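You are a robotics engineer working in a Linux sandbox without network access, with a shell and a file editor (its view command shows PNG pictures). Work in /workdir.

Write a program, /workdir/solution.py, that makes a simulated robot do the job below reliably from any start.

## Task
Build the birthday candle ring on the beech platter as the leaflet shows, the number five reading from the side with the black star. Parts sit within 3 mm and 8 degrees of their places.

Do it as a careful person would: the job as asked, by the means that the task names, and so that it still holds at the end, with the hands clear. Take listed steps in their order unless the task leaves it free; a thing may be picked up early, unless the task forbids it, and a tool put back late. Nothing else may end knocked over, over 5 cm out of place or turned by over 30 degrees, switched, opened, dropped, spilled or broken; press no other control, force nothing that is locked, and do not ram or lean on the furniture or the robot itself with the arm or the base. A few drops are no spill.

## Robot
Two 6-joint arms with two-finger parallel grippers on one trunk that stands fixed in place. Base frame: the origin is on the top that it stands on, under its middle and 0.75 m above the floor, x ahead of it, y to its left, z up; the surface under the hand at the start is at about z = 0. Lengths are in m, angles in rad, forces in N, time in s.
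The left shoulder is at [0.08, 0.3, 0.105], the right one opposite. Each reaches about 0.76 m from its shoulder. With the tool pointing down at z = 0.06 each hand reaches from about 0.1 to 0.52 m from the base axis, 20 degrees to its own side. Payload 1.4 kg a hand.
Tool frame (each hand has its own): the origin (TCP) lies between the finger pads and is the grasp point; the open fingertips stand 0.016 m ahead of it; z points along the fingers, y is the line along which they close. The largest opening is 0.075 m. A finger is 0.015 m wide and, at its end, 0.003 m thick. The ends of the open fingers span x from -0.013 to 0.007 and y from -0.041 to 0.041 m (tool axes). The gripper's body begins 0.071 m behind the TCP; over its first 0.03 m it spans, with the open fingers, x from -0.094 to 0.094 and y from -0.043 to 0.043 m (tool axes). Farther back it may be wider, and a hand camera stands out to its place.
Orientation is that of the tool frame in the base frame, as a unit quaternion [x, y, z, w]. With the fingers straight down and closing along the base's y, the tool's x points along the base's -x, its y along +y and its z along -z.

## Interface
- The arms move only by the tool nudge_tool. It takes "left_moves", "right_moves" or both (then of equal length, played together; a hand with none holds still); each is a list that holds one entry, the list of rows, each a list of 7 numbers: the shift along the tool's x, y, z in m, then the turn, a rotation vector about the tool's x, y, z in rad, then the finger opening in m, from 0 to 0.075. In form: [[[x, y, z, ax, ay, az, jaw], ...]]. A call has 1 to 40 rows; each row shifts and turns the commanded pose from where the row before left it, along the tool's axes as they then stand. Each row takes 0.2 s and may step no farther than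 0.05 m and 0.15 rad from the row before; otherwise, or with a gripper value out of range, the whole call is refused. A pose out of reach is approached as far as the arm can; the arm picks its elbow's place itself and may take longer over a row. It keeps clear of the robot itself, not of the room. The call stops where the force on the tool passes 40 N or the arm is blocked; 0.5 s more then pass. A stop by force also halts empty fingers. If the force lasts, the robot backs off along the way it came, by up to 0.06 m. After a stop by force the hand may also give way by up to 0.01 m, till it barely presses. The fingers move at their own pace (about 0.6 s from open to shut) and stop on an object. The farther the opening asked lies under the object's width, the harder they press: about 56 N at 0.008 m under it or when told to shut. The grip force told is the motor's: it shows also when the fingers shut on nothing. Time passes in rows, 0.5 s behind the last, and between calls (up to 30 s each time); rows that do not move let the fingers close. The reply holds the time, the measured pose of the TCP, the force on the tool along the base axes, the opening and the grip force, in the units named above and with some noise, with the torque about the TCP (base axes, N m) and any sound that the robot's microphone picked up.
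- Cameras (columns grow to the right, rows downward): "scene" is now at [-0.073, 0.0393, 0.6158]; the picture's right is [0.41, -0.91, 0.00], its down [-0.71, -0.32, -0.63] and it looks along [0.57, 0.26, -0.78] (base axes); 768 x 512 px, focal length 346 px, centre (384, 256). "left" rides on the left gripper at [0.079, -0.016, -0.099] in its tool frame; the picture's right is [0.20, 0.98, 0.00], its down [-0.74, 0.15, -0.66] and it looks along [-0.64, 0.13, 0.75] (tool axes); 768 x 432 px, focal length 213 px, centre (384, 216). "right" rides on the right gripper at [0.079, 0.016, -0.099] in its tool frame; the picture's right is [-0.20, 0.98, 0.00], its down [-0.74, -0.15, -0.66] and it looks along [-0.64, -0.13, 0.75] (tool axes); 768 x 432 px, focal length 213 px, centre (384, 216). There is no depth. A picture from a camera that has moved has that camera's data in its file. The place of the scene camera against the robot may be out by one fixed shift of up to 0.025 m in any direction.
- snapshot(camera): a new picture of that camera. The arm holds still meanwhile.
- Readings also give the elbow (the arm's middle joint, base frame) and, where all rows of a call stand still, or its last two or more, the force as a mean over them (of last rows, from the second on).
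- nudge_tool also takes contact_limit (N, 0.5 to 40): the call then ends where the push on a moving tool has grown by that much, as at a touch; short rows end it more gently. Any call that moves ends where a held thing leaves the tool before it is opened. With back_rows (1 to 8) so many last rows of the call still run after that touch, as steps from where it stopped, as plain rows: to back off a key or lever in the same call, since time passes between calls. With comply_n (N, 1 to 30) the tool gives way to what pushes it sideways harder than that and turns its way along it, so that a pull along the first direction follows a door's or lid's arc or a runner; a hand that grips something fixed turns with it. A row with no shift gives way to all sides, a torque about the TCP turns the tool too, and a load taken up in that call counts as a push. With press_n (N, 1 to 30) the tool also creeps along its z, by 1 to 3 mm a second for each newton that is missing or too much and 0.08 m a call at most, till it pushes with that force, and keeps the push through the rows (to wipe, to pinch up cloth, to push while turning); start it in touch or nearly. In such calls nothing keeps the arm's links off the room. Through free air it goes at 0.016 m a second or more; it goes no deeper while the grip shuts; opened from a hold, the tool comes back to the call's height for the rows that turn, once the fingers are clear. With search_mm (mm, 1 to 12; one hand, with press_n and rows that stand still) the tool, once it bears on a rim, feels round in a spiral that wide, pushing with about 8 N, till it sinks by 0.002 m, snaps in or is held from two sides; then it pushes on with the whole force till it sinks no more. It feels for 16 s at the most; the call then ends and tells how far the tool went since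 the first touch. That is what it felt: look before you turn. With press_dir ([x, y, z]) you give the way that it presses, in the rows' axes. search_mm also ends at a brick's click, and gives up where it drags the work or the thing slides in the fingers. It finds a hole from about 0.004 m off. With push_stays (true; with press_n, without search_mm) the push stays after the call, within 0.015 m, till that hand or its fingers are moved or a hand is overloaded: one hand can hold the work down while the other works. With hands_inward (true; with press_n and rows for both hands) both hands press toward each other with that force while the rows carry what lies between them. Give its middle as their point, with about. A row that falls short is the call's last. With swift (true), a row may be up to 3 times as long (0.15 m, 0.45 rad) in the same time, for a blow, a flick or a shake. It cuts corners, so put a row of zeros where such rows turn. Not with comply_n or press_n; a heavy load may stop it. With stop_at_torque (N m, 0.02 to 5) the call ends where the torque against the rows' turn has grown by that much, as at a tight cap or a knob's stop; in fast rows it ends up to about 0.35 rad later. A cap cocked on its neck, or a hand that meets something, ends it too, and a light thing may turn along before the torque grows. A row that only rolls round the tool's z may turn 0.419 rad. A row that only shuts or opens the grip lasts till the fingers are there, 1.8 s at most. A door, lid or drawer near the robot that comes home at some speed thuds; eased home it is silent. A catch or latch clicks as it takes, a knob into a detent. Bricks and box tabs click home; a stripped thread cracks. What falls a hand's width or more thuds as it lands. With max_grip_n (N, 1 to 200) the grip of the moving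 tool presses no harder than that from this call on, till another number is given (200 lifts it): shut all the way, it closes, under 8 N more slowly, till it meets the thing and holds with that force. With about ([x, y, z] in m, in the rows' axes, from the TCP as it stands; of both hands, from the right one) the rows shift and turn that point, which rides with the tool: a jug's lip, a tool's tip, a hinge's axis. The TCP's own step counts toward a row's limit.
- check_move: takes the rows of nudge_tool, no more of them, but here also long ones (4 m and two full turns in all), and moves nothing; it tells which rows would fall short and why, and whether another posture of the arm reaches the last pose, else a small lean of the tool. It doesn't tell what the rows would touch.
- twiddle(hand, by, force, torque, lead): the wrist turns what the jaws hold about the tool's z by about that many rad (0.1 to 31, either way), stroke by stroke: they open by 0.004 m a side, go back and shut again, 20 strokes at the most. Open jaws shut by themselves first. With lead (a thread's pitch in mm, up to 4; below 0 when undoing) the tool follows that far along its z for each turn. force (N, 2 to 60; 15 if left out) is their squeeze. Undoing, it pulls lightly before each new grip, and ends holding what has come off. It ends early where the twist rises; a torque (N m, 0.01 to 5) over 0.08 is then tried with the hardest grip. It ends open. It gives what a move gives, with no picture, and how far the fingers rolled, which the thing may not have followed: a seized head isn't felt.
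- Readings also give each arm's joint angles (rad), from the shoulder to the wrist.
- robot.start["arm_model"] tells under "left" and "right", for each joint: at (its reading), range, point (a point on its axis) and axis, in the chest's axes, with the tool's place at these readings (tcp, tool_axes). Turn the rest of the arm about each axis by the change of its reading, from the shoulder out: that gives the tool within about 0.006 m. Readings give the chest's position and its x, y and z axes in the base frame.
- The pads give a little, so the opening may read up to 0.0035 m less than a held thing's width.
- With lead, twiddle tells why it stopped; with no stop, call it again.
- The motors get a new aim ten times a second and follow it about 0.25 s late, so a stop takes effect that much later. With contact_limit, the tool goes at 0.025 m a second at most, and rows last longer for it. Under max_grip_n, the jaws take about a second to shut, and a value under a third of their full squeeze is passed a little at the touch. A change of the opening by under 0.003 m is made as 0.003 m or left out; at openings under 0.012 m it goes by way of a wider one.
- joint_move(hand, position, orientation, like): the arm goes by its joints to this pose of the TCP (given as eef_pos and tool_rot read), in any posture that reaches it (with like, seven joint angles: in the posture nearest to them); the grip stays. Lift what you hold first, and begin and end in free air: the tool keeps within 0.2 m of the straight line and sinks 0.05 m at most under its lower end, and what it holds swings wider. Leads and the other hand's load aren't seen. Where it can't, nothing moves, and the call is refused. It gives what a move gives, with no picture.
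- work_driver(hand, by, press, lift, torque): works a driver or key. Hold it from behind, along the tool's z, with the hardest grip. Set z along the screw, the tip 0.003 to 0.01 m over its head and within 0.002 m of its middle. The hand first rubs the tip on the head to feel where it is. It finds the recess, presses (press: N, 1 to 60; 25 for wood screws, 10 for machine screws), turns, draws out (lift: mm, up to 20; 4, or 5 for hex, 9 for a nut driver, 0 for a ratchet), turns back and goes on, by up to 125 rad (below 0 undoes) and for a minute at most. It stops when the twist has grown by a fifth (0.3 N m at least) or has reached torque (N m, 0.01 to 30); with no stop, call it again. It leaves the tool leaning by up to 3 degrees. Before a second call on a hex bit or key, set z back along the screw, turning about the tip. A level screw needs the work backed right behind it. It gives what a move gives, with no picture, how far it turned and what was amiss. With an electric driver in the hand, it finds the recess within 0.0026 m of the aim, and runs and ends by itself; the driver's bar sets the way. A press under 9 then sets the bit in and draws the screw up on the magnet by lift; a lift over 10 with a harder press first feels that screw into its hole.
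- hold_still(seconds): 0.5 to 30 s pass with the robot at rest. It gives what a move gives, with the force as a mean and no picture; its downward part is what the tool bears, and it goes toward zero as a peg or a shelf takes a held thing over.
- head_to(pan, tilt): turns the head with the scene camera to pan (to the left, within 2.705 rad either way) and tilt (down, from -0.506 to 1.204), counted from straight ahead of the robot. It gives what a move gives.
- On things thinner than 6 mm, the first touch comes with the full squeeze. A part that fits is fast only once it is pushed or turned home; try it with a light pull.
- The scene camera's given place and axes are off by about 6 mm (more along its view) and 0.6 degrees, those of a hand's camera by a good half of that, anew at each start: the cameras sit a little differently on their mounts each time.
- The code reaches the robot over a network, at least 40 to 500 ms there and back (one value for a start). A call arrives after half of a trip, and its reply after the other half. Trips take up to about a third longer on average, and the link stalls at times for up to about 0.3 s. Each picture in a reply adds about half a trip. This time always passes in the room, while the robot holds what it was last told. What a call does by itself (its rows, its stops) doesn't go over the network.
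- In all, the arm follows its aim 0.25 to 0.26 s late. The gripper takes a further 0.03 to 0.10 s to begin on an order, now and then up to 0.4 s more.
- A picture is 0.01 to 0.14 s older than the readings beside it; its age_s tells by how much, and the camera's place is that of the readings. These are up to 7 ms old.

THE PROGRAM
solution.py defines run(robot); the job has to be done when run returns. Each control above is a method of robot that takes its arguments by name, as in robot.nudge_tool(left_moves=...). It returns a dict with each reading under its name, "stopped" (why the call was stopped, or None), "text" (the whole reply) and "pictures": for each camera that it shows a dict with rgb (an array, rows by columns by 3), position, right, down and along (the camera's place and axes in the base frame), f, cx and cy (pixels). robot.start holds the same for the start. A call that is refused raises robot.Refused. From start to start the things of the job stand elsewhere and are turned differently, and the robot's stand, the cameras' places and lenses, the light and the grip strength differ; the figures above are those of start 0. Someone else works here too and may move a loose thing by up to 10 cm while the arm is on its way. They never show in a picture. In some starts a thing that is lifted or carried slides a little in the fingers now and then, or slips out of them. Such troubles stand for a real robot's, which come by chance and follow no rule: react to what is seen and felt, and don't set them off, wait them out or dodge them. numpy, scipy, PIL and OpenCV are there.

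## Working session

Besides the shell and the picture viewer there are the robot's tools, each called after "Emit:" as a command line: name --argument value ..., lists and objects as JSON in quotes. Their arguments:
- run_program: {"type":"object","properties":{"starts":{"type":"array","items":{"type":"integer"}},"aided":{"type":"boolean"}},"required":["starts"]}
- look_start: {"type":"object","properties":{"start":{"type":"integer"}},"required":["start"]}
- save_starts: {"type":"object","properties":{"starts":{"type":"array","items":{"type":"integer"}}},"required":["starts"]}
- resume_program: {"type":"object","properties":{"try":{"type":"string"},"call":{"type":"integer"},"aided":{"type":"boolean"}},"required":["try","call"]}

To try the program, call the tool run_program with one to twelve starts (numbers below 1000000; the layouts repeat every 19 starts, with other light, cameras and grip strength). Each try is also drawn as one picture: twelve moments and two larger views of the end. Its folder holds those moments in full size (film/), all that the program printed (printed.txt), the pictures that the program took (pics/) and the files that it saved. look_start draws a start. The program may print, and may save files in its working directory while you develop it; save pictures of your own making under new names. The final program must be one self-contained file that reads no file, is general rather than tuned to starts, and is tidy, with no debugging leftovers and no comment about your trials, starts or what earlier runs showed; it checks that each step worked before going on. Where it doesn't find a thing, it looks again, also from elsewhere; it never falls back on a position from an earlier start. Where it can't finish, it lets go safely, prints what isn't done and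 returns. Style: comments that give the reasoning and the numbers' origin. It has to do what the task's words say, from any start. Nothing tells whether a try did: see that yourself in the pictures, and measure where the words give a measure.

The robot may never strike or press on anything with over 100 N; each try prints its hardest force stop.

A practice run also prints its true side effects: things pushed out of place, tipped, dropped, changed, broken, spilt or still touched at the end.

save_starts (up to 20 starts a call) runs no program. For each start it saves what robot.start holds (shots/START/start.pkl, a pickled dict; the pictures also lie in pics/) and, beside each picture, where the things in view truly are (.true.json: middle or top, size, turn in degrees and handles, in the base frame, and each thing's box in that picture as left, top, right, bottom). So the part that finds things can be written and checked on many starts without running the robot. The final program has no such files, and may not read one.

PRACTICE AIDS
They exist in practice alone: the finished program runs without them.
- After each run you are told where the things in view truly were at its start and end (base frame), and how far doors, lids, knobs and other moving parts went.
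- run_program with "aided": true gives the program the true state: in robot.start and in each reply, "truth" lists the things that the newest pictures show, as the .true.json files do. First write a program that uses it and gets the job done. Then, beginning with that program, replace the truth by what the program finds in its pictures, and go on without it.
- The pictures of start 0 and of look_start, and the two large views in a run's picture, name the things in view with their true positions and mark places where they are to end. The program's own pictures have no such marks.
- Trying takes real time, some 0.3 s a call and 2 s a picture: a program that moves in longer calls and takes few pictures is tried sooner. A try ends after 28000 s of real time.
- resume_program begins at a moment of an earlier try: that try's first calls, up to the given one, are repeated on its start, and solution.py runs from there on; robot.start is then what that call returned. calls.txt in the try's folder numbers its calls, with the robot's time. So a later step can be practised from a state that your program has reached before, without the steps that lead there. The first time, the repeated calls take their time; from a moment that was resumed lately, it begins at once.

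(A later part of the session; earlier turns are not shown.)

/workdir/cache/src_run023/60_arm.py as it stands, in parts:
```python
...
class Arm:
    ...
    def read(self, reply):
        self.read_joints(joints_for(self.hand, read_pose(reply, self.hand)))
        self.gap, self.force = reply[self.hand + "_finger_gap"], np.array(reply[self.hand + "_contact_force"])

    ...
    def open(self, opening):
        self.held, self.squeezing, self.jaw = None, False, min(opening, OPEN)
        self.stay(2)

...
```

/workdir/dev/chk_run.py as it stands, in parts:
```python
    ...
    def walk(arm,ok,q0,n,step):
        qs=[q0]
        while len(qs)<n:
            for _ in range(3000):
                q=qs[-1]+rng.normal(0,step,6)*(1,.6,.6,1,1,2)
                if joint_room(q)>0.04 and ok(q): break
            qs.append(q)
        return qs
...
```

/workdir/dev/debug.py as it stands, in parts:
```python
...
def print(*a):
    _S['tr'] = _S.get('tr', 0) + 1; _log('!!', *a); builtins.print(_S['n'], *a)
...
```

```bash
cd /workdir && cat src/40_vision.py src/45_finding.py
```

```text
# ======================================================================================
# Pictures. Poses are measured by sliding a model's edges onto the picture's edges. That
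# is good to a fraction of a pixel, and a pixel is 0.6 mm at the fingertips.
# ======================================================================================

def camera_of(picture):
    u, _, v = np.linalg.svd(np.array([picture["right"], picture["down"], picture["along"]]).T)
    return pose(picture["position"], u @ v)


class View:
    """A picture, its camera's pose and what the robot hides in it: the arms' balls and, for a
    hand's camera, that hand (mount: the camera in the tool's frame, gap: between its fingers)."""

    def __init__(self, picture, camera, balls=np.zeros((0, 4)), mount=None, gap=OPEN):
        self.rgb, self.f, self.centre = picture["rgb"], picture["f"], np.array([picture["cx"], picture["cy"]]) - 0.5
        self.camera, self.balls, self.mount, self.gap, self.ignored = camera, balls, mount, gap, None
        smooth = cv2.GaussianBlur(self.rgb.astype(np.float32), (0, 0), 0.6)
        grey = smooth.mean(2, keepdims=True)
        self.image = grey + np.float32(1.8) * (smooth - grey)   # colour counts for more than shading
        # The lens's blur, from how much steeper the strongest edges are than after a blur of 2 pixels;
        # 1 is the usual lens, for which they are 2.8 times as steep.
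        steep, soft = (np.hypot(*np.gradient(g)) for g in (grey[..., 0], cv2.GaussianBlur(grey, (0, 0), 1.9)))
        ratio = np.median((cv2.dilate(steep, np.ones((3, 3))) / (soft + 1e-3))[soft >= np.percentile(soft, 98)])
        self.blur = float(np.sqrt((2.8 ** 2 - 1) / (np.clip(ratio, 1.8, 3.2) ** 2 - 1)))

    @property
    def eye(self):
        return self.camera[:3, 3]

    def project(self, points):
        local = (points - self.eye) @ self.camera[:3, :3]
        return self.centre + self.f * local[..., :2] / np.maximum(local[..., 2:], 1e-4)

    def rays(self, pixels):
        flat = (pixels - self.centre) / self.f
        return np.concatenate([flat, np.ones_like(flat[..., :1])], -1) @ self.camera[:3, :3].T

    def inside(self, pixels):
        return ((pixels > 3) & (pixels < np.array(self.rgb.shape[1::-1]) - 4)).all(-1)

    def shows(self, points, bodies=()):
        """Which points are in the picture, and hidden neither by the robot nor by one of the bodies."""
        shown = self.inside(self.project(points))
        ways, centres = points[shown] - self.eye, self.balls[:, :3] - self.eye
        along = np.clip(unit(ways) @ centres.T, 0, size(ways)[:, None])
        nearest = (centres ** 2).sum(1) - 2 * along * (unit(ways) @ centres.T) + along ** 2
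        shown[shown] = (nearest > self.balls[:, 3] ** 2).all(1)
        if self.mount is not None:
            eye, local = self.mount[:3, 3], apply(self.mount @ inv(self.camera), points[shown])
            hidden = PALM_HULL.blocks(eye, local, 0)
            for side in (1, -1):
                flip, out = np.array([1, side, 1]), np.array([0, self.gap / 2, 0])
                for hull in FINGER_HULLS:
                    hidden |= hull.blocks(eye * flip - out, local * flip - out, 1.2 * MM)
            shown[shown] = ~hidden
        for body in bodies:
            if shown.any():
                shown[shown] = ~body.blocks(self.eye, points[shown])
        return shown

    def edges_of(self, body, others, spacing=2):
        """Points, `spacing` pixels apart, and directions of the body's edges that can be seen."""
        shape = body.shape
        towards = apply(inv(body.pose), self.eye) - shape.points
        first, second = (towards * shape.first).sum(1) > 0, (towards * shape.second).sum(1) > 0
        k = np.flatnonzero((first != second) | (first & second & shape.corner))
        points = apply(body.pose, shape.points[k])
        cells = (np.clip(self.project(points), -9, 999) // spacing).astype(int)
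        _, single = np.unique(cells @ (1, 1024), return_index=True)
        single = single[self.shows(points[single], [body, *(b for b in others if b is not body)])]
        return points[single], shape.directions[k[single]] @ body.pose[:3, :3].T

    def sample(self, image, pixels):
        columns, rows = np.moveaxis(pixels.astype(np.float32), -1, 0)
        return cv2.remap(image, columns, rows, cv2.INTER_LINEAR, borderMode=cv2.BORDER_REPLICATE)

    def ignoring(self, points, directions):
        """A copy in which nothing is matched within a pixel of these edges."""
        view, ends = copy(self), points[:, None] + np.array([[-1], [1]]) * MM * directions[:, None]
        view.ignored = np.zeros(self.rgb.shape[:2], np.uint8)
        cv2.polylines(view.ignored, np.round(self.project(ends) * 16).astype(np.int32), False, 255, 1, cv2.LINE_AA, 4)
        return view

    def match(self, points, directions, reach):
        """For each model edge: how many pixels aside the picture's likeliest edge lies (within about
        `reach`), how clear it is (0 to 1), and the pixels that the model's edge moves for each metre."""
        pixels = self.project(points)
        along = unit(self.project(points + 1e-4 * directions) - pixels)
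        across = along[:, ::-1] * (1, -1)
        steps = np.arange(-np.ceil(2 * reach) - 1, np.ceil(2 * reach) + 1.1, 0.5)
        lines = pixels[:, None] + steps[:, None] * across[:, None]
        profile = sum(self.sample(self.image, lines + k * along[:, None]) for k in (-1, 0, 1)) / 3
        slope = size(profile[:, 2:] - profile[:, :-2])
        peaks = (slope[:, 1:-1] >= slope[:, :-2]) & (slope[:, 1:-1] > slope[:, 2:])
        if self.ignored is not None:
            peaks &= self.sample(self.ignored, lines[:, 2:-2]) < 80
        merit = peaks * np.sqrt(slope[:, 1:-1]) * np.exp(-0.5 * (steps[2:-2] / reach) ** 2)
        row, k = np.arange(len(points)), merit.argmax(1) + 1
        before, top, after = slope[row, k - 1], slope[row, k], slope[row, k + 1]
        offsets = steps[k + 1] + np.clip(0.25 * (before - after) / np.minimum(before - 2 * top + after, -1e-6), -0.3, 0.3)
        # Grain and noise give slopes of up to 4 % of the brightness a pixel, clear edges 19 % and more.
        clear = np.clip((self.blur * top / (profile[row, k + 1].mean(1) + 25) - 0.04) / 0.15, 0, 1) * peaks.any(1)
        local = (points - self.eye) @ self.camera[:3, :3]
        rates = np.c_[across, -(across * local[:, :2]).sum(1) / local[:, 2]] * self.f / local[:, 2:]
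        return offsets, clear, rates @ self.camera[:3, :3].T


class Fit:
    """Moves a rigid set of edges from `start` until they lie on the pictures' edges.
    sights: (view, points, directions), as the edges stand at `start`.
    guess, trust: the pose expected and its inverse covariance (for steps as in `nudged`).
    reaches: the search widths in pixels, one for each round.
    Gives pose, support (the share of the edges that found a clear match), count and information."""

    def __init__(self, sights, start, guess, trust, reaches):
        sights = [sight for sight in sights if len(sight[1])]
        self.pose, self.support, self.information = start, 0.0, np.zeros((6, 6))
        self.count = sum(len(points) for _, points, _ in sights)
        for reach in reaches if sights else ():
            moved, rows = self.pose @ inv(start), []
            for view, points, directions in sights:
                points = apply(moved, points)
                offsets, clear, rates = view.match(points, directions @ moved[:3, :3].T, reach)
                rows.append(np.c_[rates, np.cross(points - self.pose[:3, 3], rates), offsets, clear])
            rows = np.vstack(rows)
            J, offsets, clear = rows[:, :6], rows[:, 6], rows[:, 7]
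            pull, weights = trust @ step_to(self.pose, guess), clear
            for _ in range(5):   # matches that disagree with the rest lose their weight
                self.information = (J.T * weights) @ J * (2 / reach) ** 2
                step = np.linalg.solve(self.information + trust, J.T @ (weights * offsets) * (2 / reach) ** 2 + pull)
                misses = offsets - J @ step
                weights = clear / (1 + (misses / (0.4 * reach)) ** 2) ** 2
            self.pose = nudged(self.pose, step)
            self.support = float(np.mean(clear * np.exp(-0.5 * (misses / 0.6) ** 2)))


def trust_of(shift, turning):
    """Inverse covariance from standard deviations: mm along and degrees about the three axes."""
    return np.diag(np.r_[np.broadcast_to(shift, 3) * MM, np.broadcast_to(turning, 3) * DEG] ** -2.0)


COARSE, FINE = (10, 8, 6, 4, 3), (2.5, 2, 1.5, 1.5)


def landmarks(platter):
    """Two sets of pairs of points: inside and outside the board's rim; beside and on the star and the slot."""
    loop = BOARD.shape.prisms[0].loops[0]
    rim, side = along_loop(loop, 0.025)
    inward = unit(np.roll(loop, -1, 0) - loop)[side, ::-1] * (-1, 1)
    across = [(np.c_[rim + d * inward, np.full(len(rim), BOARD_TOP * MM)], np.c_[rim - d * inward, np.zeros(len(rim))])
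              for d in (2 * MM, 7 * MM, 18 * MM)]
    dark = np.repeat([(*STAR.mean(0), PLATTER_TOP), (0, 0, SLOT_TOP)], 6, axis=0)
    beside = dark + np.array([(*on_ring(a, 20), 0) for a in range(0, 720, 60)])
    return np.concatenate(across, 1), apply(platter.pose, np.array([beside, dark]) * MM)


def likely_cameras(view, platter, covariance, rng):
    """Poses, best first, under which the board's rim parts yellowish wood from grey and star and slot fall
    on black. That works from 40 pixels off, where the edges alone would lock onto the wrong neighbours."""
    rgb = np.log(cv2.GaussianBlur(view.rgb.astype(np.float32), (0, 0), 1.5) + 20)
    cues = [rgb[..., 1] - rgb[..., 2], rgb.mean(2) / 2]
    steps, root = np.zeros((1, 6)), np.linalg.cholesky(covariance)
    for spread in (1.5, 0.7, 0.5, 0.3, 0.2, 0.1):   # each round scatters about the best of the round before
        steps = steps[rng.integers(0, min(len(steps), 40), 800)] + spread * rng.normal(size=(800, 6))
        moves = steps @ root.T
        cameras = pose(view.eye + moves[:, :3], Rotation.from_rotvec(moves[:, 3:]).as_matrix() @ view.camera[:3, :3])
        merit = -0.25 * (steps ** 2).sum(1)
        for cue, pairs in zip(cues, landmarks(platter)):
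            local = np.array([apply(inv(cameras), points) for points in pairs])
            pixels = view.centre + view.f * local[..., :2] / np.maximum(local[..., 2:], 1e-4)
            contrast = np.clip(view.sample(cue, pixels[0]) - view.sample(cue, pixels[1]), -0.3, 0.3)
            merit += (contrast * view.inside(pixels).all(0)).sum(1)
        order = np.argsort(-merit)
        steps = steps[order]
    return cameras[order]


def locate_camera(view, marks, bodies, covariance, good_enough):
    """Corrects the view's camera by the edges of the marks (board, platter, parts), which the bodies may hide;
    covariance is that of its present pose. Starts afresh from other likely poses until the support is good
    enough. Returns the best Fit."""
    guess, trust, rng = view.camera, np.linalg.inv(covariance), np.random.default_rng(0)

    def fitted(camera, spacing, *searches):
        view.camera = camera
        edges = [np.vstack(column) for column in zip(*(view.edges_of(mark, bodies, spacing) for mark in marks))]
        # Fit moves the edges, so the camera's prior and result are turned round.
        fit = max((Fit([(view, *edges)], camera, camera @ inv(guess) @ camera, trust, reaches) for reaches in searches),
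                  key=lambda fit: fit.support)
        fit.pose, view.camera = camera @ inv(fit.pose) @ camera, guess
        return fit

    best = fitted(guess, 5, *(COARSE[k:] + FINE[1:3] for k in (0, 2, 4)))   # each width has its own false matches
    for _ in range(3):
        if best.support < good_enough:
            starts = likely_cameras(view, marks[1], covariance, rng)[:40:10]
            best = max(best, *(fitted(start, 5, COARSE[2:] + FINE[1:3]) for start in starts), key=lambda fit: fit.support)
    best = fitted(best.pose, 3, FINE)
    view.camera = best.pose
    return best


def finger_edges(mount, gap, spacing):
    """Points and directions, in the tool's frame, of the fingers' outlines as their camera sees them."""
    points, directions = [], []
    for side in (1, -1):
        lines = [[(FINGER_FRONT, thick, z) for z, _, thick in FINGER[[0, 2, 3]]]]
        if gap / 2 - side * mount[1, 3] > 0.006:   # the camera looks onto this finger's pad
            lines.append([(FINGER_FRONT, 0, 15.9)] + [(back, max(-FLARE * z, 0), z) for z, back, _ in FINGER[[0, 1, 3]]])
        else:
            lines.append([(FINGER_FRONT, max(-FLARE * z, 0), z) for z in (15.9, 0, -52)])
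        for line in lines:
            line = (np.array(line) * MM + (0, gap / 2, 0)) * (1, side, 1)
            for a, b in zip(line, line[1:]):
                points.append(a + np.arange(1.5 * MM, size(b - a) - 1 * MM, spacing)[:, None] * unit(b - a))
                directions.append(np.tile(unit(b - a), (len(points[-1]), 1)))
    return np.vstack(points), np.vstack(directions)


# ======================================================================================
# Finding parts. Several pictures vote on where in space each paint is; the poses that fill
# those places best are then fitted by their edges, and the edges decide.
# ======================================================================================

# Colours are taken as log(red/green) and log(green/blue), which light and shade leave alone. A camera's
# cast is taken out by the board, which lies at BOARD_COLOUR from grey. Paints: hue and its spread
# (degrees) and distance from grey, as measured in the hand cameras' pictures.
BOARD_COLOUR = np.array([0.17, 0.32])
PAINTS = {"red": (-4, 7, 1.2), "orange": (41, 5, 0.95), "brass": (71, 5, 0.86), "wax": (71.5, 3, 0.37),
          "yellow": (81, 4, 1.25), "green": (148, 9, 0.88), "teal": (177, 9, 0.85), "blue": (214, 9, 0.82),
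          "purple": (297, 9, 0.78), "pink": (328, 8, 1.02)}
BOARD_POINTS = np.mgrid[-0.15:0.135:0.01, -0.33:0.335:0.01, 0.011:0.012].reshape(3, -1).T


class Colours:
    """How much each pixel of a located view looks like each paint, from 0 to 1."""

    def __init__(self, view, bodies, cast):
        logs = np.log(cv2.GaussianBlur(view.rgb.astype(np.float32), (0, 0), 0.7) + 8)
        chroma = logs[..., :2] - logs[..., 1:]
        board = view.project(BOARD_POINTS[view.shows(BOARD_POINTS, bodies)])
        self.cast = np.median(view.sample(chroma, board[None])[0], 0) - BOARD_COLOUR if len(board) > 150 else cast
        self.strength, self.hue = cv2.cartToPolar(*(chroma[..., k] - np.float32(self.cast[k]) for k in (0, 1)))

    def __getitem__(self, paint):
        hue, spread, strength = PAINTS[paint]
        off = (wrap(self.hue - hue * DEG) / (spread * DEG)) ** 2 + ((self.strength / strength - 1) / 0.22) ** 2
        return np.minimum(1.5 * np.exp(-0.5 * off), 1)


def sharpness(view, points):
    """1 where a pixel covers 1.2 mm or less, falling off with the pixel's area."""
    return np.minimum(1.2 * MM * view.f / size(points - view.eye), 1) ** 2


def presence(part, view, bodies):
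    """How much of the part is in sight (weighed by sharpness), and how much of that shows its paint."""
    points = apply(part.pose, part.kind.core)
    points = points[view.shows(points, [body for body in bodies if body is not part])]
    if not len(points):
        return 0.0, 0.0
    paint = view.sample(view.colours[part.kind.paint], view.project(points)[None]).mean()
    return len(points) / len(part.kind.core) * sharpness(view, part.middle), paint


def fit_part(part, views, bodies, trust, reaches, guess=None):
    sights = [(view, *view.edges_of(part, bodies)) for view in views]
    centre = pose(part.shape.middle)   # turning about the middle keeps shift and turn apart
    fit = Fit(sights, part.pose @ centre, (part.pose if guess is None else guess) @ centre, trust, reaches)
    fit.pose, fit.askew = fit.pose @ inv(centre), False
    return fit


def height_map(points, bodies, margin):
    """The height of the top that lies under each point, at least `margin` inside that top's outline."""
    heights = np.zeros(len(points))
    for body in bodies:
        for prism in body.shape.prisms:
            inside = prism.outline_distance(apply(inv(body.pose), points)) < -margin
            heights = np.maximum(heights, inside * (body.pose[2, 3] + prism.box[1, 2]))
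    return heights


def floors_among(bodies):
    return [body for body in bodies if not isinstance(body, Part) or body.kind in QUARTERS and body.place]


LYING_FLAT = trust_of((2, 2, 0.2), (0.2, 0.2, 4))
SEATED = trust_of((0.7, 0.7, 0.2), (0.7, 0.7, 4))   # a part has some play in its hole


def drops(kind, T, bodies):
    """How far a part would sink straight down: past edges that it hardly overlaps, or only as far as these.
    A stem finds its hole from some millimetres off."""
    for seat in kind.seats:
        if tilt_of(T) < 10 * DEG and size((T - seat)[:2, 3]) < 4 * MM and T[2, 3] < seat[2, 3] + 7 * MM:
            return [T[2, 3] - seat[2, 3]]
    skin = apply(T, kind.skin)
    return list({(skin[:, 2] - height_map(skin, floors_among(bodies), margin)).min() for margin in (2 * MM, -0.5 * MM)})


def at_rest(part, bodies):
    """The poses near the part's in which it rests flat on whatever is under it."""
    kind = part.kind
    T, rest = max(((T, rest) for T in part.pose @ kind.spins for rest in kind.rests), key=lambda p: p[0][2, :3] @ p[1][2, :3])
    R = T[:3, :3] @ rest[:3, :3].T
    T = level(*part.middle[:2], 0, np.arctan2(R[1, 0] - R[0, 1], R[0, 0] + R[1, 1])) @ rest
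    T = shifted(T, (part.middle[2] - apply(T, kind.shape.middle)[2]) * UP)
    return [shifted(T, -drop * UP) for drop in drops(kind, T, bodies)]


def either_end(kind, T):
    """A cup, and a candle that lies, look much the same end over end: T, and for these also T with the
    thick part where it was and the thin end on the other side."""
    if kind is CUP or kind is CANDLE and tilt_of(T) > 45 * DEG:
        thick = kind.shape.prisms[0]
        return [T, T @ pose((thick.low[2] + thick.high[2]) * UP, ON_HEAD)]
    return [T]


def refit(part, views, bodies, reaches):
    """Fits a loose part near its present pose. It is taken to rest flat, unless it fits clearly better
    askew and then touches the ground."""
    kind, others = part.kind, [body for body in bodies if body is not part]
    part.pose = fit_part(part, views, bodies, trust_of((5, 5, 2), (3, 3, 10)), reaches).pose
    askew = fit_part(part, views, bodies, trust_of((3, 3, 2), (4, 4, 5)), FINE)
    fit = askew
    for _ in range(2):   # the first round may shift it over a hole or an edge
        fit = max((fit_part(Part(kind, T), views, others, LYING_FLAT, FINE[1:]) for T in at_rest(Part(kind, fit.pose), bodies)),
                  key=lambda fit: fit.support)
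    if askew.support > fit.support + 0.07 and abs(tilt_of(askew.pose) - tilt_of(fit.pose)) > 2.5 * DEG \
            and np.abs(drops(kind, askew.pose, bodies)).min() < 4 * MM:
        fit = askew
    part.pose, fit.askew = kind.alike(fit.pose, part.pose), fit is askew
    return fit


def is_free(kind, poses, bodies):
    """Which of the poses don't run into another part."""
    points = apply(poses, kind.core[::4])
    free = np.ones(len(poses), bool)
    for body in bodies:
        if isinstance(body, Part):
            near = size(points[:, 0] - body.middle) < body.shape.radius + 2 * kind.shape.radius
            inside = body.distance(points[near].reshape(-1, 3), 0.005).reshape(-1, points.shape[1]) < 0
            free[near] &= inside.mean(1) < 0.12
    return free


class Votes:
    """The share of the pictures that show each paint at each voxel over and around the board."""

    STEP, CORNER = 0.005, np.array([-0.32, -0.43, 0.0025])
    VOXELS = (np.stack(np.mgrid[:106, :172, :20], -1) * STEP + CORNER).astype(np.float32)

    def __init__(self, paints):
        self.views, self.seen = [], np.zeros(self.VOXELS.shape[:3], np.float32)
        self.sums = {paint: self.seen.copy() for paint in paints}

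    def add(self, view):
        height, width = view.rgb.shape[:2]
        rays = view.rays(np.stack(np.meshgrid(np.arange(2, width, 4), np.arange(2, height, 4)), -1).reshape(-1, 2))
        ground = view.eye + rays * (view.eye[2] - 0.03) / np.maximum(-rays[:, 2:], 0.05)
        free = cv2.resize(view.shows(ground).reshape(height // 4, -1).astype(np.float32), (width, height))
        voxels = self.VOXELS.reshape(len(self.VOXELS), -1, 3)
        pixels = view.project(voxels).astype(np.float32)
        weights = (view.sample(free, pixels) * sharpness(view, voxels)).reshape(self.seen.shape)
        self.seen += weights
        for paint, total in self.sums.items():
            total += weights * view.sample(view.colours[paint], pixels).reshape(self.seen.shape)
        self.views.append(view)

    def share(self, paint, points):
        index = np.clip(((points - self.CORNER) / self.STEP + 0.5).astype(int), 0, np.array(self.seen.shape) - 1)
        index = tuple(np.moveaxis(index, -1, 0))
        return self.sums[paint][index] / (self.seen[index] + 0.05)

    def guesses(self, kind, rests, spots):
        """Poses at the spots, in every turn of the rests, with the share of their volume that has the kind's paint."""
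        poses = []
        for rest in rests:
            yaws = np.arange(0, 360 / (kind.turns if abs(rest[2, 2]) > 0.99 else 1), 15) * DEG
            turned = (pose(spots[:, None], turn(2, yaws)) @ rest).reshape(-1, 4, 4)
            poses.append(turned[self.share(kind.paint, apply(turned, kind.core[::8])).mean(1) > 0.25])
        poses = np.concatenate(poses)
        return poses[np.argsort(-self.share(kind.paint, apply(poses, kind.core)).mean(1))]

    def find(self, kind, count, bodies, seats):
        """Up to `count` parts of the kind that aren't among the bodies yet. The seats (pose, least support)
        are tried first, as wax and brass stand out little from wood."""
        found = []
        for seat, least_support in seats:
            others = bodies + found
            views = self.best_views(Part(kind, seat), others)
            fits = [fit_part(Part(kind, T), views, others, SEATED, (3,) + FINE) for T in either_end(kind, seat)]
            if fits[0].support > fits[-1].support - 0.03:
                found += self.accepted(kind, fits[:1], others, least_support)
        marked = (self.sums[kind.paint] > 0.5 * (self.seen + 0.05)).any(2).astype(np.uint8)
        spots = self.VOXELS[cv2.dilate(marked, np.ones((3, 3), np.uint8)) > 0, 0] * (1, 1, 0)
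        spots = np.unique(np.vstack([spots + height_map(spots, floors_among(bodies), margin)[:, None] * UP
                                     for margin in (-0.004, 0.004)]), axis=0)
        poses = self.guesses(kind, kind.rests, spots) if len(found) < count else []
        for _ in range(count + 6):
            if len(found) < count and len(poses):
                poses = poses[is_free(kind, poses, bodies + found)]
            if len(found) >= count or not len(poses):
                break
            middles = apply(poses, kind.shape.middle[None])[:, 0]
            here = size(middles - middles[0]) < 0.8 * kind.shape.radius
            fits = self.fits(kind, poses[here], bodies + found)
            if kind not in QUARTERS and 0.25 < max(fit.support for fit in fits) < 0.6:   # it may lean on something
                near = spots[size((spots - middles[0])[:, :2]) < kind.shape.radius]
                fits += self.fits(kind, self.guesses(kind, kind.leanings, near), bodies + found)
            found += self.accepted(kind, fits, bodies + found, 0.45)
            poses = poses[~here]
        return found[:count]

    def best_views(self, part, bodies):
        return sorted(self.views, key=lambda view: -presence(part, view, bodies)[0])[:4]

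    def fits(self, kind, poses, bodies):
        """Edge fits from the first poses of several attitudes."""
        fits, views = [], len(poses) and self.best_views(Part(kind, poses[0]), bodies)
        while len(poses) and len(fits) < 10 and not (fits and fits[-1].support > 0.75 and kind is not CUP):
            fits.append(refit(Part(kind, poses[0]), views, bodies, (6, 5, 4, 3, 2.5)))
            alike = np.einsum("nij,sij->ns", poses[:, :3, :3], (poses[0] @ kind.spins)[:, :3, :3]).max(1)
            poses = poses[alike < 1 + 2 * np.cos((10 if len(fits) < 3 else 35) * DEG)]
        for fit in sorted(fits, key=lambda fit: -fit.support)[:2]:
            fits += [refit(Part(kind, T), views, bodies, (4, 3, 2.5)) for T in either_end(kind, fit.pose)[1:]]
        return fits

    def accepted(self, kind, fits, bodies, least_support):
        """The part of the best fit, in a list, if edges and paint both bear it out."""
        fit = max(fits, key=lambda fit: (fit.support - 0.08 * fit.askew) * fit.count ** 0.3)
        part = Part(kind, fit.pose)
        sight, paint = np.array([presence(part, view, bodies) for view in self.best_views(part, bodies)]).T
        part.fit, part.paint = fit, sight @ paint / max(sight.sum(), 1e-6)
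        painted = sight @ paint / (sight.sum() + 0.1)   # wax takes on its neighbours' colours, so edges may make up for it
        sure = fit.support > least_support + 0.08 * fit.askew and painted > (0.35 if fit.support < 0.68 else 0.1)
        return [part] if sure and is_free(kind, part.pose[None], bodies)[0] else []


# The leaflet leans back by 30 degrees. Its origin is the middle of its foot; u runs to the right, v up the sheet (mm).
LEANING = pose(rotation=turn(1, 30 * DEG))
LEAFLET = Shape([Prism(box(-210, 210, 0, 308), -60, 0, frame=UPRIGHT)], spacing=0.02)
PICTURES = [(u, v) for u in (-135, 0, 135) for v in (50, 135, 223)]
# The dish is shallow, and its rim overhangs.
DISH_RADIUS, DISH_TOP = 225, 62
DISH = Shape([Prism(circle(DISH_RADIUS), 40, DISH_TOP + 2), Prism(circle(DISH_RADIUS - 25), 0, 40)], spacing=0.05)


def find_pattern(views, inner, outer, best, counts):
    """The pose on the table, within `counts` steps of 8 mm, 8 mm and 3 degrees about `best`, at which the
    inner points fall on colour and the outer ones on white or grey; None if they nowhere do."""
    cues = [cv2.GaussianBlur(np.minimum(view.colours.strength, 0.3), (0, 0), 1) / 0.3 for view in views]
    for step, counts in ((8 * MM, counts), (1.5 * MM, np.minimum(counts, 6))):
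        grid = np.stack(np.meshgrid(*(np.arange(-n, n + 1) for n in counts)), -1).reshape(-1, 3) * step
        poses, middles, total, seen = best @ pose(grid * (1, 1, 0), turn(2, grid[:, 2] / 0.16)), apply(best, inner), 0, 1
        for view, cue in zip(views, cues):
            weights = view.shows(middles) * sharpness(view, middles)
            inside, outside = (view.sample(cue, view.project(apply(poses, ring))) for ring in (inner, outer))
            total, seen = total + (inside - outside) @ weights, seen + weights.sum()
        best = poses[total.argmax()]
    return best if total.max() > 0.33 * seen else None


def find_leaflet(views):
    """The leaflet behind the board, by its nine coloured pictures on white paper."""
    rings = [np.vstack([circle(1)[::4] * radius + middle for middle in PICTURES]) for radius in (28, 41)]
    points = [apply(LEANING @ UPRIGHT, np.insert(ring, 2, 0, axis=1) * MM) for ring in rings]
    T = find_pattern(views, *points, level(0.2, -0.05), (8, 18, 5))
    return None if T is None else Body(LEAFLET, T @ LEANING)


def find_dish(views):
    """The wooden dish beyond the board's right end, by its rim."""
    rings = [np.insert(circle(1) * (DISH_RADIUS + aside), 2, DISH_TOP, axis=1) * MM for aside in (-6, 6)]
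    T = find_pattern(views, *rings, level(0.08, -0.6), (20, 12, 0))
    return None if T is None else Body(DISH, T)
```

```bash
cd /workdir && grep -H "slipped out" runs/*/log.txt | cut -c1-140; echo; grep -H "isn't where it was" runs/*/log.txt | cut -c1-120; echo; for r in runs/023*; do echo $r; grep -E "^  (air|STAND)" $r/log.txt | python3 -c "
import sys,re
for l in sys.stdin:
    m=re.findall(r'\[([^\]]*)\]',l)
    a=[float(x) for x in m[0].split()]; b=[float(x) for x in m[1].split()]
    if max(map(abs,a))>4 or max(map(abs,b))>6: print('  ',l.strip()[:150])
"; done
```

```text
runs/013_start57/log.txt:!! red quarter: the red quarter has slipped out
runs/014_start82/log.txt:!! cup at -67.5 degrees: the cup has slipped out
runs/019_start102/log.txt:!! cup at -22.5 degrees: the cup has slipped out
runs/022_start102/log.txt:!! cup at -67.5 degrees: the cup has slipped out
runs/022_start121/log.txt:!! red quarter: the red quarter has slipped out
runs/022_start121/log.txt:!! cup at 67.5 degrees: the cup has slipped out
runs/022_start95/log.txt:!! five: the five has slipped out

runs/013_start57/log.txt:!! red quarter: the red quarter isn't where it was
runs/014_start76/log.txt:!! blue quarter: the blue quarter isn't where it was
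runs/014_start83/log.txt:!! cup at -157.5 degrees: the cup isn't where it was
runs/014_start87/log.txt:!! blue quarter: the blue quarter isn't where it was
runs/019_start101/log.txt:!! green quarter: the green quarter isn't where it was
runs/019_start95/log.txt:!! yellow quarter: the yellow quarter isn't where it was
runs/022_start102/log.txt:!! cup at -67.5 degrees: the cup isn't where it was
runs/022_start114/log.txt:!! cup at -157.5 degrees: the cup isn't where it was
runs/022_start121/log.txt:!! cup at -67.5 degrees: the cup isn't where it was
runs/022_start95/log.txt:!! cup at -157.5 degrees: the cup isn't where it was
runs/023_start194/log.txt:!! green quarter: the green quarter isn't where it was
runs/023_start199/log.txt:!! yellow quarter: the yellow quarter isn't where it was

runs/023_start192
runs/023_start194
runs/023_start198
runs/023_start199
   STAND   cup [ 1.5 -4.1  5. ] [-0.   0.4 -0.3] sup 0.52 0.86 n 123 at [-214.6  101.4    4.9] tilt 0.4
runs/023_start200
   air   cup [-4.4  0.1  0.9] [ 0.2 12.6 -0. ] sup 0.30 0.70 n 83 at [ 24.9 -76.6  63.2] tilt 12.7
runs/023_start201
```

```bash
cd /workdir && cat src/20_shapes.py src/50_calibration.py
```

```text
# ======================================================================================
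# Shapes. Every solid is a union of prisms (flat outlines pulled along their z). One
# distance map per outline serves for hiding edges, for silhouettes and for clearances.
# ======================================================================================

def circle(radius, x=0.0, y=0.0, start=0.0, end=360.0):
    count = int(max(40, 1.2 * radius) * abs(end - start) / 360) + 1
    a = np.radians(np.linspace(start, end, count, endpoint=abs(end - start) < 360))
    return np.c_[x + radius * np.cos(a), y + radius * np.sin(a)]


def box(x0, x1, y0, y1):
    return np.array([[x0, y0], [x1, y0], [x1, y1], [x0, y1]], float)


def along_loop(loop, spacing):
    """Evenly spaced points round a closed outline, and the number of the side that each lies on."""
    sides = np.roll(loop, -1, 0) - loop
    ends = np.cumsum(size(sides))
    run = np.arange(spacing / 2, ends[-1], spacing)
    k = np.searchsorted(ends, run)
    return loop[k] + sides[k] + unit(sides[k]) * (run - ends[k])[:, None], k


class Prism:
    """Outline, holes and heights are given in mm. sharp: which edges show in pictures.
    rounded: how far from bottom and top the edges show, where these are rounded off."""

    MARGIN = 0.02

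    def __init__(self, outline, z0, z1, paint="wood", holes=(), frame=np.eye(4), sharp="top sides bottom", rounded=(0, 0)):
        self.loops = [self._wound(np.array(outline) * MM, 1)] + [self._wound(np.array(h) * MM, -1) for h in holes]
        self.low = np.r_[self.loops[0].min(0), z0 * MM]
        self.high = np.r_[self.loops[0].max(0), z1 * MM]
        self.paint, self.frame, self.to_local, self.sharp = paint, frame, inv(frame), sharp
        self.rims = (z0 + rounded[0]) * MM, (z1 - rounded[1]) * MM
        self.box = np.sort(apply(frame, np.array([self.low, self.high])), 0)
        self.cell = 0.25 * MM if (self.high - self.low).max() < 0.25 else 0.5 * MM
        self.corner = self.low[:2] - self.MARGIN
        inside = np.zeros(np.ceil((self.high[:2] + self.MARGIN - self.corner) / self.cell).astype(int)[::-1], np.uint8)
        cv2.fillPoly(inside, [np.round((p - self.corner) / self.cell * 16).astype(np.int32) for p in self.loops], 1, shift=4)
        away, deep = (cv2.distanceTransform(m, cv2.DIST_L2, 5) for m in (1 - inside, inside))
        self.map = (away - deep + inside) * np.float32(self.cell)

    @staticmethod
    def _wound(loop, sense):
        following = np.roll(loop, -1, 0)
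        area = (loop[:, 0] * following[:, 1] - loop[:, 1] * following[:, 0]).sum()
        return loop if area * sense > 0 else loop[::-1]

    def outline_distance(self, p):
        cells = (p[..., :2] - self.corner) / self.cell
        clipped = np.clip(cells, 0, np.array(self.map.shape[::-1]) - 1)
        index = (clipped + 0.5).astype(int)
        return self.map[index[..., 1], index[..., 0]] + np.abs(cells - clipped).max(-1) * self.cell

    def distance(self, points):
        p = apply(self.to_local, points)
        a, b = self.outline_distance(p), np.maximum(self.low[2] - p[..., 2], p[..., 2] - self.high[2])
        return np.where((a > 0) & (b > 0), np.hypot(a, b), np.maximum(a, b))

    def blocks(self, eye, points, skin):
        """Which of the lines from the eye to the points run deeper than skin through the prism."""
        eye, ways = apply(self.to_local, eye), apply(self.to_local, points)
        ways -= eye
        ways[np.abs(ways) < 1e-9] = 1e-9
        low, high = np.r_[self.low[:2], self.rims[0]] + skin, np.r_[self.high[:2], self.rims[1]] - skin
        t0, t1 = (low - eye) / ways, (high - eye) / ways
        enter, leave = np.maximum(np.minimum(t0, t1).max(1), 0), np.minimum(np.maximum(t0, t1).min(1), 1)
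        hit = (enter < leave) & (high[2] > low[2])
        if hit.any():
            t = enter[hit, None] + (leave - enter)[hit, None] * np.linspace(0, 1, 14)
            hit[hit] = self.outline_distance(eye + t[..., None] * ways[hit, None]).min(1) < -skin
        return hit

    def skin(self, spacing):
        """Points all over the surface."""
        rims = [along_loop(loop, spacing)[0] for loop in self.loops] + [self.loops[0][::len(self.loops[0]) // 16 + 1]]
        grid = np.mgrid[self.low[0]:self.high[0]:spacing, self.low[1]:self.high[1]:spacing].reshape(2, -1).T
        heights = np.linspace(self.low[2], self.high[2], int((self.high[2] - self.low[2]) / spacing) + 2)
        layers = [(np.vstack(rims), heights), (grid[self.outline_distance(grid) < 0], heights[[0, -1]])]
        return apply(self.frame, np.vstack([np.c_[flat, np.full(len(flat), z)] for flat, zs in layers for z in zs]))

    def edges(self, spacing):
        """Rows of: point, direction, the normals of the two faces that meet there, 1 if they meet at a corner."""
        rows = []

        def add(points, direction, first, second, corner):
            columns = np.broadcast_arrays(points, direction, first, second)
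            rows.append(np.c_[np.hstack(columns), np.full(len(points), corner)])

        z0, z1 = self.rims
        for loop in self.loops:
            along = unit(np.c_[np.roll(loop, -1, 0) - loop, np.zeros(len(loop))])
            outward = np.cross(along, UP)
            flat, k = along_loop(loop, spacing)
            points = np.c_[flat, np.zeros(len(k))]
            if "top" in self.sharp:
                add(points + z1 * UP, along[k], UP, outward[k], 1)
            if "bottom" in self.sharp:
                add(points + z0 * UP, along[k], -UP, outward[k], 1)
            heights = np.arange(z0 + spacing / 2, z1, spacing)[:, None]
            for k, bend in enumerate(np.cross(np.roll(along, 1, 0), along)[:, 2]):
                if "sides" in self.sharp and bend > 0 and len(heights):
                    add(np.r_[loop[k], 0] + heights * UP, UP, outward[k - 1], outward[k], bend > 0.65)
        rows = np.vstack(rows) if rows else np.zeros((0, 13))
        rows[:, :12] = (rows[:, :12].reshape(-1, 3) @ self.frame[:3, :3].T).reshape(-1, 12)
        rows[:, :3] += self.frame[:3, 3]
        return rows


class Cone(Prism):
    """A candle's tip. Its edges are the cone's; as a solid it counts as a thin core."""

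    def __init__(self, radius, z0, z1, paint):
        super().__init__(circle(radius / 4), z0, z1, paint)
        self.foot = np.insert(circle(radius), 2, z0, axis=1) * MM

    def edges(self, spacing):
        ways = self.high * UP - self.foot
        normals = unit(np.cross(ways, np.roll(ways, -1, 0)))
        return np.vstack([np.c_[self.foot + t * ways, unit(ways), np.roll(normals, 1, 0), normals, 0 * ways[:, 0]]
                          for t in np.linspace(0.1, 0.65, 6)])


class Shape:
    def __init__(self, prisms, spacing=1 * MM):
        self.prisms = prisms
        rows = []
        for prism in prisms:
            edges = prism.edges(spacing)
            probe = edges[:, :3] + 0.3 * MM * (edges[:, 6:9] + edges[:, 9:12])
            for other in prisms:  # an edge inside a neighbour, or flush with it, doesn't show
                if other is not prism:
                    keep = other.distance(probe) > 0.38 * MM
                    edges, probe = edges[keep], probe[keep]
            rows.append(edges)
        rows = np.vstack(rows)
        self.points, self.directions, self.first, self.second = (rows[:, k:k + 3] for k in (0, 3, 6, 9))
        self.corner = rows[:, 12] > 0
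        self.low, self.high = np.min([p.box[0] for p in prisms], 0), np.max([p.box[1] for p in prisms], 0)
        self.middle, self.radius = (self.low + self.high) / 2, size(self.high - self.low) / 2

    def distance(self, points, far=1.0):
        """Distances from the surface (negative inside); those over `far` are not worked out."""
        distances = np.full(len(points), far)
        for prism in self.prisms:
            near = ((points > prism.box[0] - far) & (points < prism.box[1] + far)).all(1)
            distances[near] = np.minimum(distances[near], prism.distance(points[near]))
        return distances

    def blocks(self, eye, points, skin=0.35 * MM):
        ways = unit(points - eye)
        near = np.flatnonzero(size(np.cross(self.middle - eye, ways)) < self.radius + abs(skin))
        hidden = np.zeros(len(points), bool)
        for prism in self.prisms:
            if len(near):
                hit = prism.blocks(eye, points[near], skin)
                hidden[near[hit]] = True
                near = near[~hit]
        return hidden


class Hull:
    """A convex solid through the given corners (mm)."""

    def __init__(self, corners):
        self.planes = np.unique(ConvexHull(np.array(corners) * MM).equations.round(6), axis=0)

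    def blocks(self, eye, points, margin):
        outside = self.planes[:, :3] @ eye + self.planes[:, 3] - margin
        rates = (points - eye) @ self.planes[:, :3].T
        crossing = -outside / np.where(np.abs(rates) < 1e-9, 1e-9, rates)
        enter, leave = np.where(rates < 0, crossing, 0).max(1), np.where(rates >= 0, crossing, 1).min(1)
        return enter < np.minimum(leave, 1)


class Body:
    """A shape that stands somewhere."""

    def __init__(self, shape, T):
        self.shape, self.pose = shape, T

    @property
    def middle(self):
        return apply(self.pose, self.shape.middle)

    def distance(self, points, far=1.0):
        return self.shape.distance(apply(inv(self.pose), points), far)

    def blocks(self, eye, points):
        to_local = inv(self.pose)
        return self.shape.blocks(apply(to_local, eye), apply(to_local, points))


# ======================================================================================
# Calibration. The motors' readings are off by a fixed angle in each joint and by a sag
# that grows with the joint's load, and each camera sits a little off on its mount. Every
# picture of the kit shows where the camera truly is, and a Kalman filter learns the rest.
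# ======================================================================================

LINK_MASSES = [(1, 1.4, (0, 0, 0.13)), (2, 1.0, (0, 0, 0.13)), (3, 0.45, (0, 0, -0.05)), (4, 0.4, (0, 0, 0)),
               (5, 0.7, (0, 0, -0.07))]   # frame, kg, centre: rough, as the filter scales the sag anyway


BACKLASH = 0.003   # rad either way, in the swing joint: the only long lever that gravity doesn't hold to one side


def joint_loads(hand, q):
    """The torque (N m) of gravity about each joint."""
    frames, loads = arm_frames(hand, q), np.zeros(np.shape(q))
    for link, mass, centre in LINK_MASSES:
        point = frames[link][..., :3, :3] @ centre + frames[link][..., :3, 3]
        for joint in range(1, min(link, 4) + 1):
            lever, axis = point - frames[joint][..., :3, 3], frames[joint][..., :3, 0 if joint == 4 else 1]
            loads[..., joint] += 9.81 * mass * (lever[..., 0] * axis[..., 1] - lever[..., 1] * axis[..., 0])
    return loads


class Calibration:
    """State: the step of the arm's base from its first estimate in the kit's frame, six joint offsets,
    six sags (rad for each N m) and the step of the camera from its nominal mount."""

    def __init__(self, hand, base):
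        sag = np.array([0, 0.05, 0.13, 0.5, 0.6, 0]) * DEG
        self.hand, self.first_base, self.state = hand, level(*base[:2, 3], 0, yaw_of(base)), np.r_[np.zeros(12), sag, np.zeros(6)]
        self.slack = 0.0   # where the swing joint stands within its backlash
        # Standard deviations after the data sheet: wrists off by some degrees, cameras by some mm.
        self.covariance = np.diag(np.r_[15 * MM, 15 * MM, 4 * MM, np.array([0.5, 0.7, 1, 0.7, 0.7, 0.7, 3, 3, 3]) * DEG,
                                        0.6 * sag + 1e-6, [3.5 * MM] * 3, [0.3 * DEG] * 3] ** 2)

    def base(self):
        return nudged(self.first_base, self.state[:6])

    def stand(self, first_q):
        """Where the robot truly stands. The TCP is read truly at the start pose, so the fitted
        base is off by what the joint offsets move it there."""
        base = self.base()
        drift = tool_pose(self.hand, first_q + self.state[6:12]) - tool_pose(self.hand, first_q)
        return level(*apply(base, drift[:3, 3])[:2], 0, yaw_of(base))

    def mount(self):
        return nudged(MOUNT[self.hand], self.state[18:])

    def joint_errors(self, q):
        return self.state[6:12] + self.state[12:18] * joint_loads(self.hand, q) + (self.slack, 0, 0, 0, 0, 0)

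    def frames(self, q):
        """Where links and tool truly are, in the kit's frame, when the joints read q."""
        base = self.base()
        return [base @ frame for frame in arm_frames(self.hand, q + self.joint_errors(q))]

    def joints(self, T):
        """The readings at which the tool truly is at T."""
        true = joints_for(self.hand, inv(self.base()) @ T)
        return true - self.joint_errors(true - self.state[6:12])

    def room(self, q):
        """The limits hold for the readings and for the true angles alike."""
        return np.minimum(joint_room(q), joint_room(q + self.joint_errors(q)) + 0.03)

    def camera(self, q):
        return self.frames(q)[-1] @ self.mount()

    def expect(self, model):
        """A pose that follows from the state, and its steps for each unit of the state."""
        now, state, columns = model(), self.state, []
        for change in np.eye(len(state)) * 1e-5:
            self.state = state + change
            columns.append(step_to(now, model()) / 1e-5)
        self.state = state
        return now, np.array(columns).T

    def learn(self, expected, rates, measured, noise):
        gain = self.covariance @ rates.T @ np.linalg.inv(rates @ self.covariance @ rates.T + noise)
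        self.state = self.state + gain @ step_to(expected, measured)
        self.covariance = self.covariance - gain @ rates @ self.covariance
```

```bash
cd /workdir && cat dev/lib.py | head -70; grep -n "KIT\|\.paint\b\|\.fit\b" dev/*.py | cut -c1-100 | head -30; cat > dev/unused.py <<'E'
import ast,re,glob,collections
s=''.join(open(f).read() for f in sorted(glob.glob('/workdir/src/*.py')))
t=ast.parse(s); uses=collections.Counter()
for n in ast.walk(t):
    if isinstance(n,ast.Name) and isinstance(n.ctx,ast.Load): uses[n.id]+=1
    if isinstance(n,ast.Attribute) and isinstance(n.ctx,ast.Load): uses[n.attr]+=1
for n in ast.walk(t):
    names=[]
    if isinstance(n,(ast.FunctionDef,ast.ClassDef)): names=[n.name]
    if isinstance(n,ast.Name) and isinstance(n.ctx,ast.Store): names=[n.id]
    if isinstance(n,ast.Attribute) and isinstance(n.ctx,ast.Store): names=[n.attr]
    if isinstance(n,ast.alias): names=[(n.asname or n.name)]
    for x in names:
        if not uses[x] and not x.startswith('_'): print('unused',x,n.lineno)
    if isinstance(n,ast.FunctionDef):
        loc={m.id for m in ast.walk(n) if isinstance(m,ast.Name) and isinstance(m.ctx,ast.Load)}
        for a in n.args.args:
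            if a.arg not in loc and a.arg!='self': print('unused arg',n.name,a.arg)
        for m in ast.walk(n):
            if isinstance(m,ast.Name) and isinstance(m.ctx,ast.Store) and m.id not in loc and m.id!='_': print('unused local',n.name,m.id)
print('long lines',sum(len(l)>130 for l in s.split('\n')),'max',max(len(l) for l in s.split('\n')))
E
python3 dev/unused.py
```

```text
# loads the program's parts for offline work
import glob,pickle,json,sys,os,time
for _f in sorted(glob.glob('/workdir/src/[1-8]*.py')): exec(compile(open(_f).read(),_f,'exec'))
np.set_printoptions(precision=2,suppress=True,linewidth=170)
def draw(view,bodies,k=2,others=None,col=(0,255,255),im=None):
    if im is None: im=cv2.resize(view.rgb,None,fx=k,fy=k,interpolation=cv2.INTER_CUBIC)
    for b in bodies:
        W,_=view.edges_of(b,others or bodies)
        for x,y in (view.project(W)+.5)*k-.5: cv2.circle(im,(int(x*16),int(y*16)),9,col,-1,cv2.LINE_AA,4)
    return im
def save(name,ims,nc=2):
    h=max(i.shape[0] for i in ims); w=max(i.shape[1] for i in ims); M=np.zeros((h*((len(ims)+nc-1)//nc),w*nc,3),'u1')
    for n,i in enumerate(ims): M[n//nc*h:n//nc*h+i.shape[0],n%nc*w:n%nc*w+i.shape[1]]=i
    cv2.imwrite('/workdir/v/'+name+'.png',M[...,::-1])
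def truth_K(things):
    p=[t for t in things if t['name']=='beech platter'][0]; return level(*p['centre'][:2],0,(p['yaw']+90)*DEG)
def load_survey(start):
    D=pickle.load(open(glob.glob(f'/workdir/runs/0[01]*_start{start}/survey.pkl')[0],'rb')); vs=[]
    for d in D['views']:
        v=View(dict(rgb=d['rgb'],f=d['f'],cx=d['centre'][0]+.5,cy=d['centre'][1]+.5),d['camera'],d['balls'],d['mount'],d['gap']); v.located=d.get('located',True); vs.append(v)
    K=truth_K(D['truth']); things={}
    for t in D['truth']: things[(t['name'],*t['centre'])]=t
    return vs,K,list(things.values()),D['state']
def load_pics(d):
    out=[]
    for f in sorted(glob.glob(d+'/pics/*.json')):
        if f.endswith('true.json') or '/000_' in f: continue
        p=json.load(open(f)); p['rgb']=cv2.imread(f[:-4]+'png')[...,::-1].copy(); p['name']=f[:-5].split('_')[-1]; out.append(p)
    return out
class Replay:
    def __init__(s,st):
        s.dir=glob.glob(f'/workdir/runs/0[01]*_start{st}')[0]; s.pics=load_pics(s.dir); s.k=0; s.start={}
        for h in HANDS:
            T=tool_pose(h,PARKED[h]); s.start.update({h+'_eef_pos':T[:3,3],h+'_tool_rot':Rotation.from_matrix(T[:3,:3]).as_quat(),h+'_finger_gap':.075,h+'_contact_force':[0,0,0],'stopped':None})
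    def nudge_tool(s,**k): return s.start
    def check_move(s,**k): return dict(text='')
    def snapshot(s,camera): s.k+=1; return dict(pictures={camera:s.pics[s.k-1]})
def load_views(st):
    D=pickle.load(open(f'/workdir/cache/views_{st}.pkl','rb')); vs=[]
    for d in D['views']:
        v=View(dict(rgb=d['rgb'],f=d['f'],cx=d['centre'][0]+.5,cy=d['centre'][1]+.5),d['camera'],d['balls'],d['mount'],d['gap']); v.located=d.get('located',True); vs.append(v)
    return vs,D['things'],D['K']
KN={'red ring quarter':RED,'yellow ring quarter':YELLOW,'blue ring quarter':BLUE,'green ring quarter':GREEN,'number five':FIVE,'heart figure':HEART,'tree figure':TREE,'flower figure':FLOWER,'candle cup':CUP,'birthday candle':CANDLE}
def crops(vs,point,bodies=(),n=4,r=.06,px=380):
    out=[]
    for v in sorted([v for v in vs if v.shows(point[None])[0]],key=lambda v:-sharpness(v,point))[:n]:
        w=int(r*v.f/size(point-v.eye)); c=v.project(point); k=px/2/w
        M=np.array([[k,0,px/2-k*c[0]],[0,k,px/2-k*c[1]]]); 
        if v.mount is not None: M=np.array([[-k,0,px/2+k*c[0]],[0,-k,px/2+k*c[1]]])
        im=cv2.warpAffine(v.rgb,M,(px,px),flags=cv2.INTER_CUBIC)
        for b in bodies:
            for x,y in v.project(v.edges_of(b,bodies,1.5)[0])@M[:,:2].T+M[:,2]: cv2.circle(im,(int(x*16),int(y*16)),10,(0,255,255),-1,cv2.LINE_AA,4)
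        out.append(im)
    return out+[np.zeros((px,px,3),'u1')]*(n-len(out))
def sub(f,a,b):
    s=open(f).read(); assert a in s,(f,a); open(f,'w').write(s.replace(a,b))
BYNAME={k.name:k for k in KN.values()}
def run_dir(name): return glob.glob(f'/workdir/runs/*{name}*')[-1]
import functools
@functools.lru_cache(4)
def all_views(d): return {v['number']:v for v in pickle.load(open(d+'/views.pkl','rb'))}
def run_view(d,n):
    "picture number n of a run, as a View with its parts"
    V=all_views(d)[n]
    f=sorted((x for x in glob.glob(d+'/pics/*.json') if '/000_' not in x and 'true' not in x),key=lambda x:int(os.path.basename(x).split('_')[0]))[n-1]
    p=json.load(open(f)); p['rgb']=cv2.imread(f[:-4]+'png')[...,::-1].copy()
    v=View(p,V['camera'],V['balls'],V['mount'],V['gap']); v.pic=p; v.parts=[Part(BYNAME[k],T) for k,T in V['parts']]; v.held=v.parts[V['held'][0]] if V['held'] else None
    v.platter=Body(PLATTER,V.get('platter',np.eye(4))); v.colours=Colours(v,KIT,V['cast']); v.info=V; return v
def zoom(v,point,bodies=(),r=.05,px=560,others=None,col=(0,255,255)):
    w=r*v.f/size(point-v.eye); c=v.project(point); k=px/2/w; s=-1 if v.mount is not None else 1
dev/ba3.py:39:                near=size(apply(b.pose,b.shape.points[k])-v.eye)<maxd*(1.5 if b is KIT
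dev/ba4.py:22:    v=run_view(d,n); v.bs=KIT+[ghost(p) for p in v.parts]; views.append(v)
dev/ba4.py:25:    vs,things,K=load_views(st); ps=[Part(BYNAME[k],T) for k,T in pickle.load(open(f'ca
dev/ba4.py:38:        if locate_camera(v,KIT,np.linalg.inv(trust_of(2,.5)),.4).support>.5: v.bs=KIT;
dev/debug.py:24:    f = _loc(view, *a); view.fit = f; return f
dev/debug.py:28:        _log('  look c%d p%d sup%.2f n%d blur%.2f %s cpu%.1f' % (_S['n'], _S['pic'],
dev/debug.py:47:        if p not in old: _log('  found', p.kind.name, p.middle * 1e3, 'tilt %.0f yaw
dev/lib.py:68:    v.platter=Body(PLATTER,V.get('platter',np.eye(4))); v.colours=Colours(v,KIT,V['cas
dev/t1.py:2:exec(open('/workdir/dev/lib.py').read()); print('import',time.time()-t,len(FINGER_BALLS)
dev/t1.py:10:        v=View(l['pic'],cal.base()@camera_of(l['pic']),balls); fit=locate_camera(v,[KIT
dev/t1.py:13:        fit=locate_camera(v,[KIT],H@cal.covariance@H.T+floor*4,.5,25); e=step_to(T,fit.
dev/t1.py:17:        im=draw(v,[KIT],1)
dev/t2.py:5:    for v in vs: v.colours=Colours(v,[KIT],cast); cast=v.colours.cast
dev/t2.py:6:    part=Part(k,level(*np.array(p)*MM)); B=[KIT]; best=sorted(vs,key=lambda view: -prese
dev/t3.py:11:        w=View(p,T,balls,MOUNT[h]); fit=locate_camera(w,[KIT],C,.62); e=step_to(T,fit.p
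dev/t4.py:7:    w=View(p,T,mount=MOUNT[h]); im=draw(w,[KIT],1,col=(255,0,0)); w.camera=likely_camera
dev/t5.py:7:        v=cell.look(arm); views.append(v); o.append('%.2f%s%.1f'%(v.fit.support,'/' if v
dev/t7.py:13:        g=np.mgrid[-.15:.13:.008,-.33:.33:.008,.011:.012].reshape(3,-1).T; g=g[v.shows(
dev/t7.py:17:        g=np.mgrid[-.28:-.18:.01,.15:.33:.01,0:.001].reshape(3,-1).T; g=g[v.shows(g,[KI
dev/t7.py:20:            P=apply(p.pose,p.kind.painted); P=P[v.shows(P,[KIT,*parts])]
dev/t7.py:23:                S.setdefault(p.kind.paint,[]).append(c(v.sample(L,px[None])[0])[::len(P
dev/t8.py:5:        v.colours=Colours(v,KIT,cast); cast=v.colours.cast
dev/t8.py:8:    for k in KN.values(): parts+=votes.find(k,5 if k in(CUP,CANDLE) else 1,[*KIT,*parts]
dev/t8.py:9:    print('start',st,len(parts),'%.1f %.1f'%(t1,time.time()-t),'cups',' '.join('%.2f'%p.
dev/t8.py:12:        if p.fit.support<.5 or p.paint<.4 or t and (size(p.middle-t['kit'])>.004 or abs
dev/z3.py:4:    for v in vs: v.colours=Colours(v,KIT,np.zeros(2))
unused tool_axes 105
unused arg edges spacing
unused KIT 408
unused local add total
unused local add total
long lines 5 max 134
```

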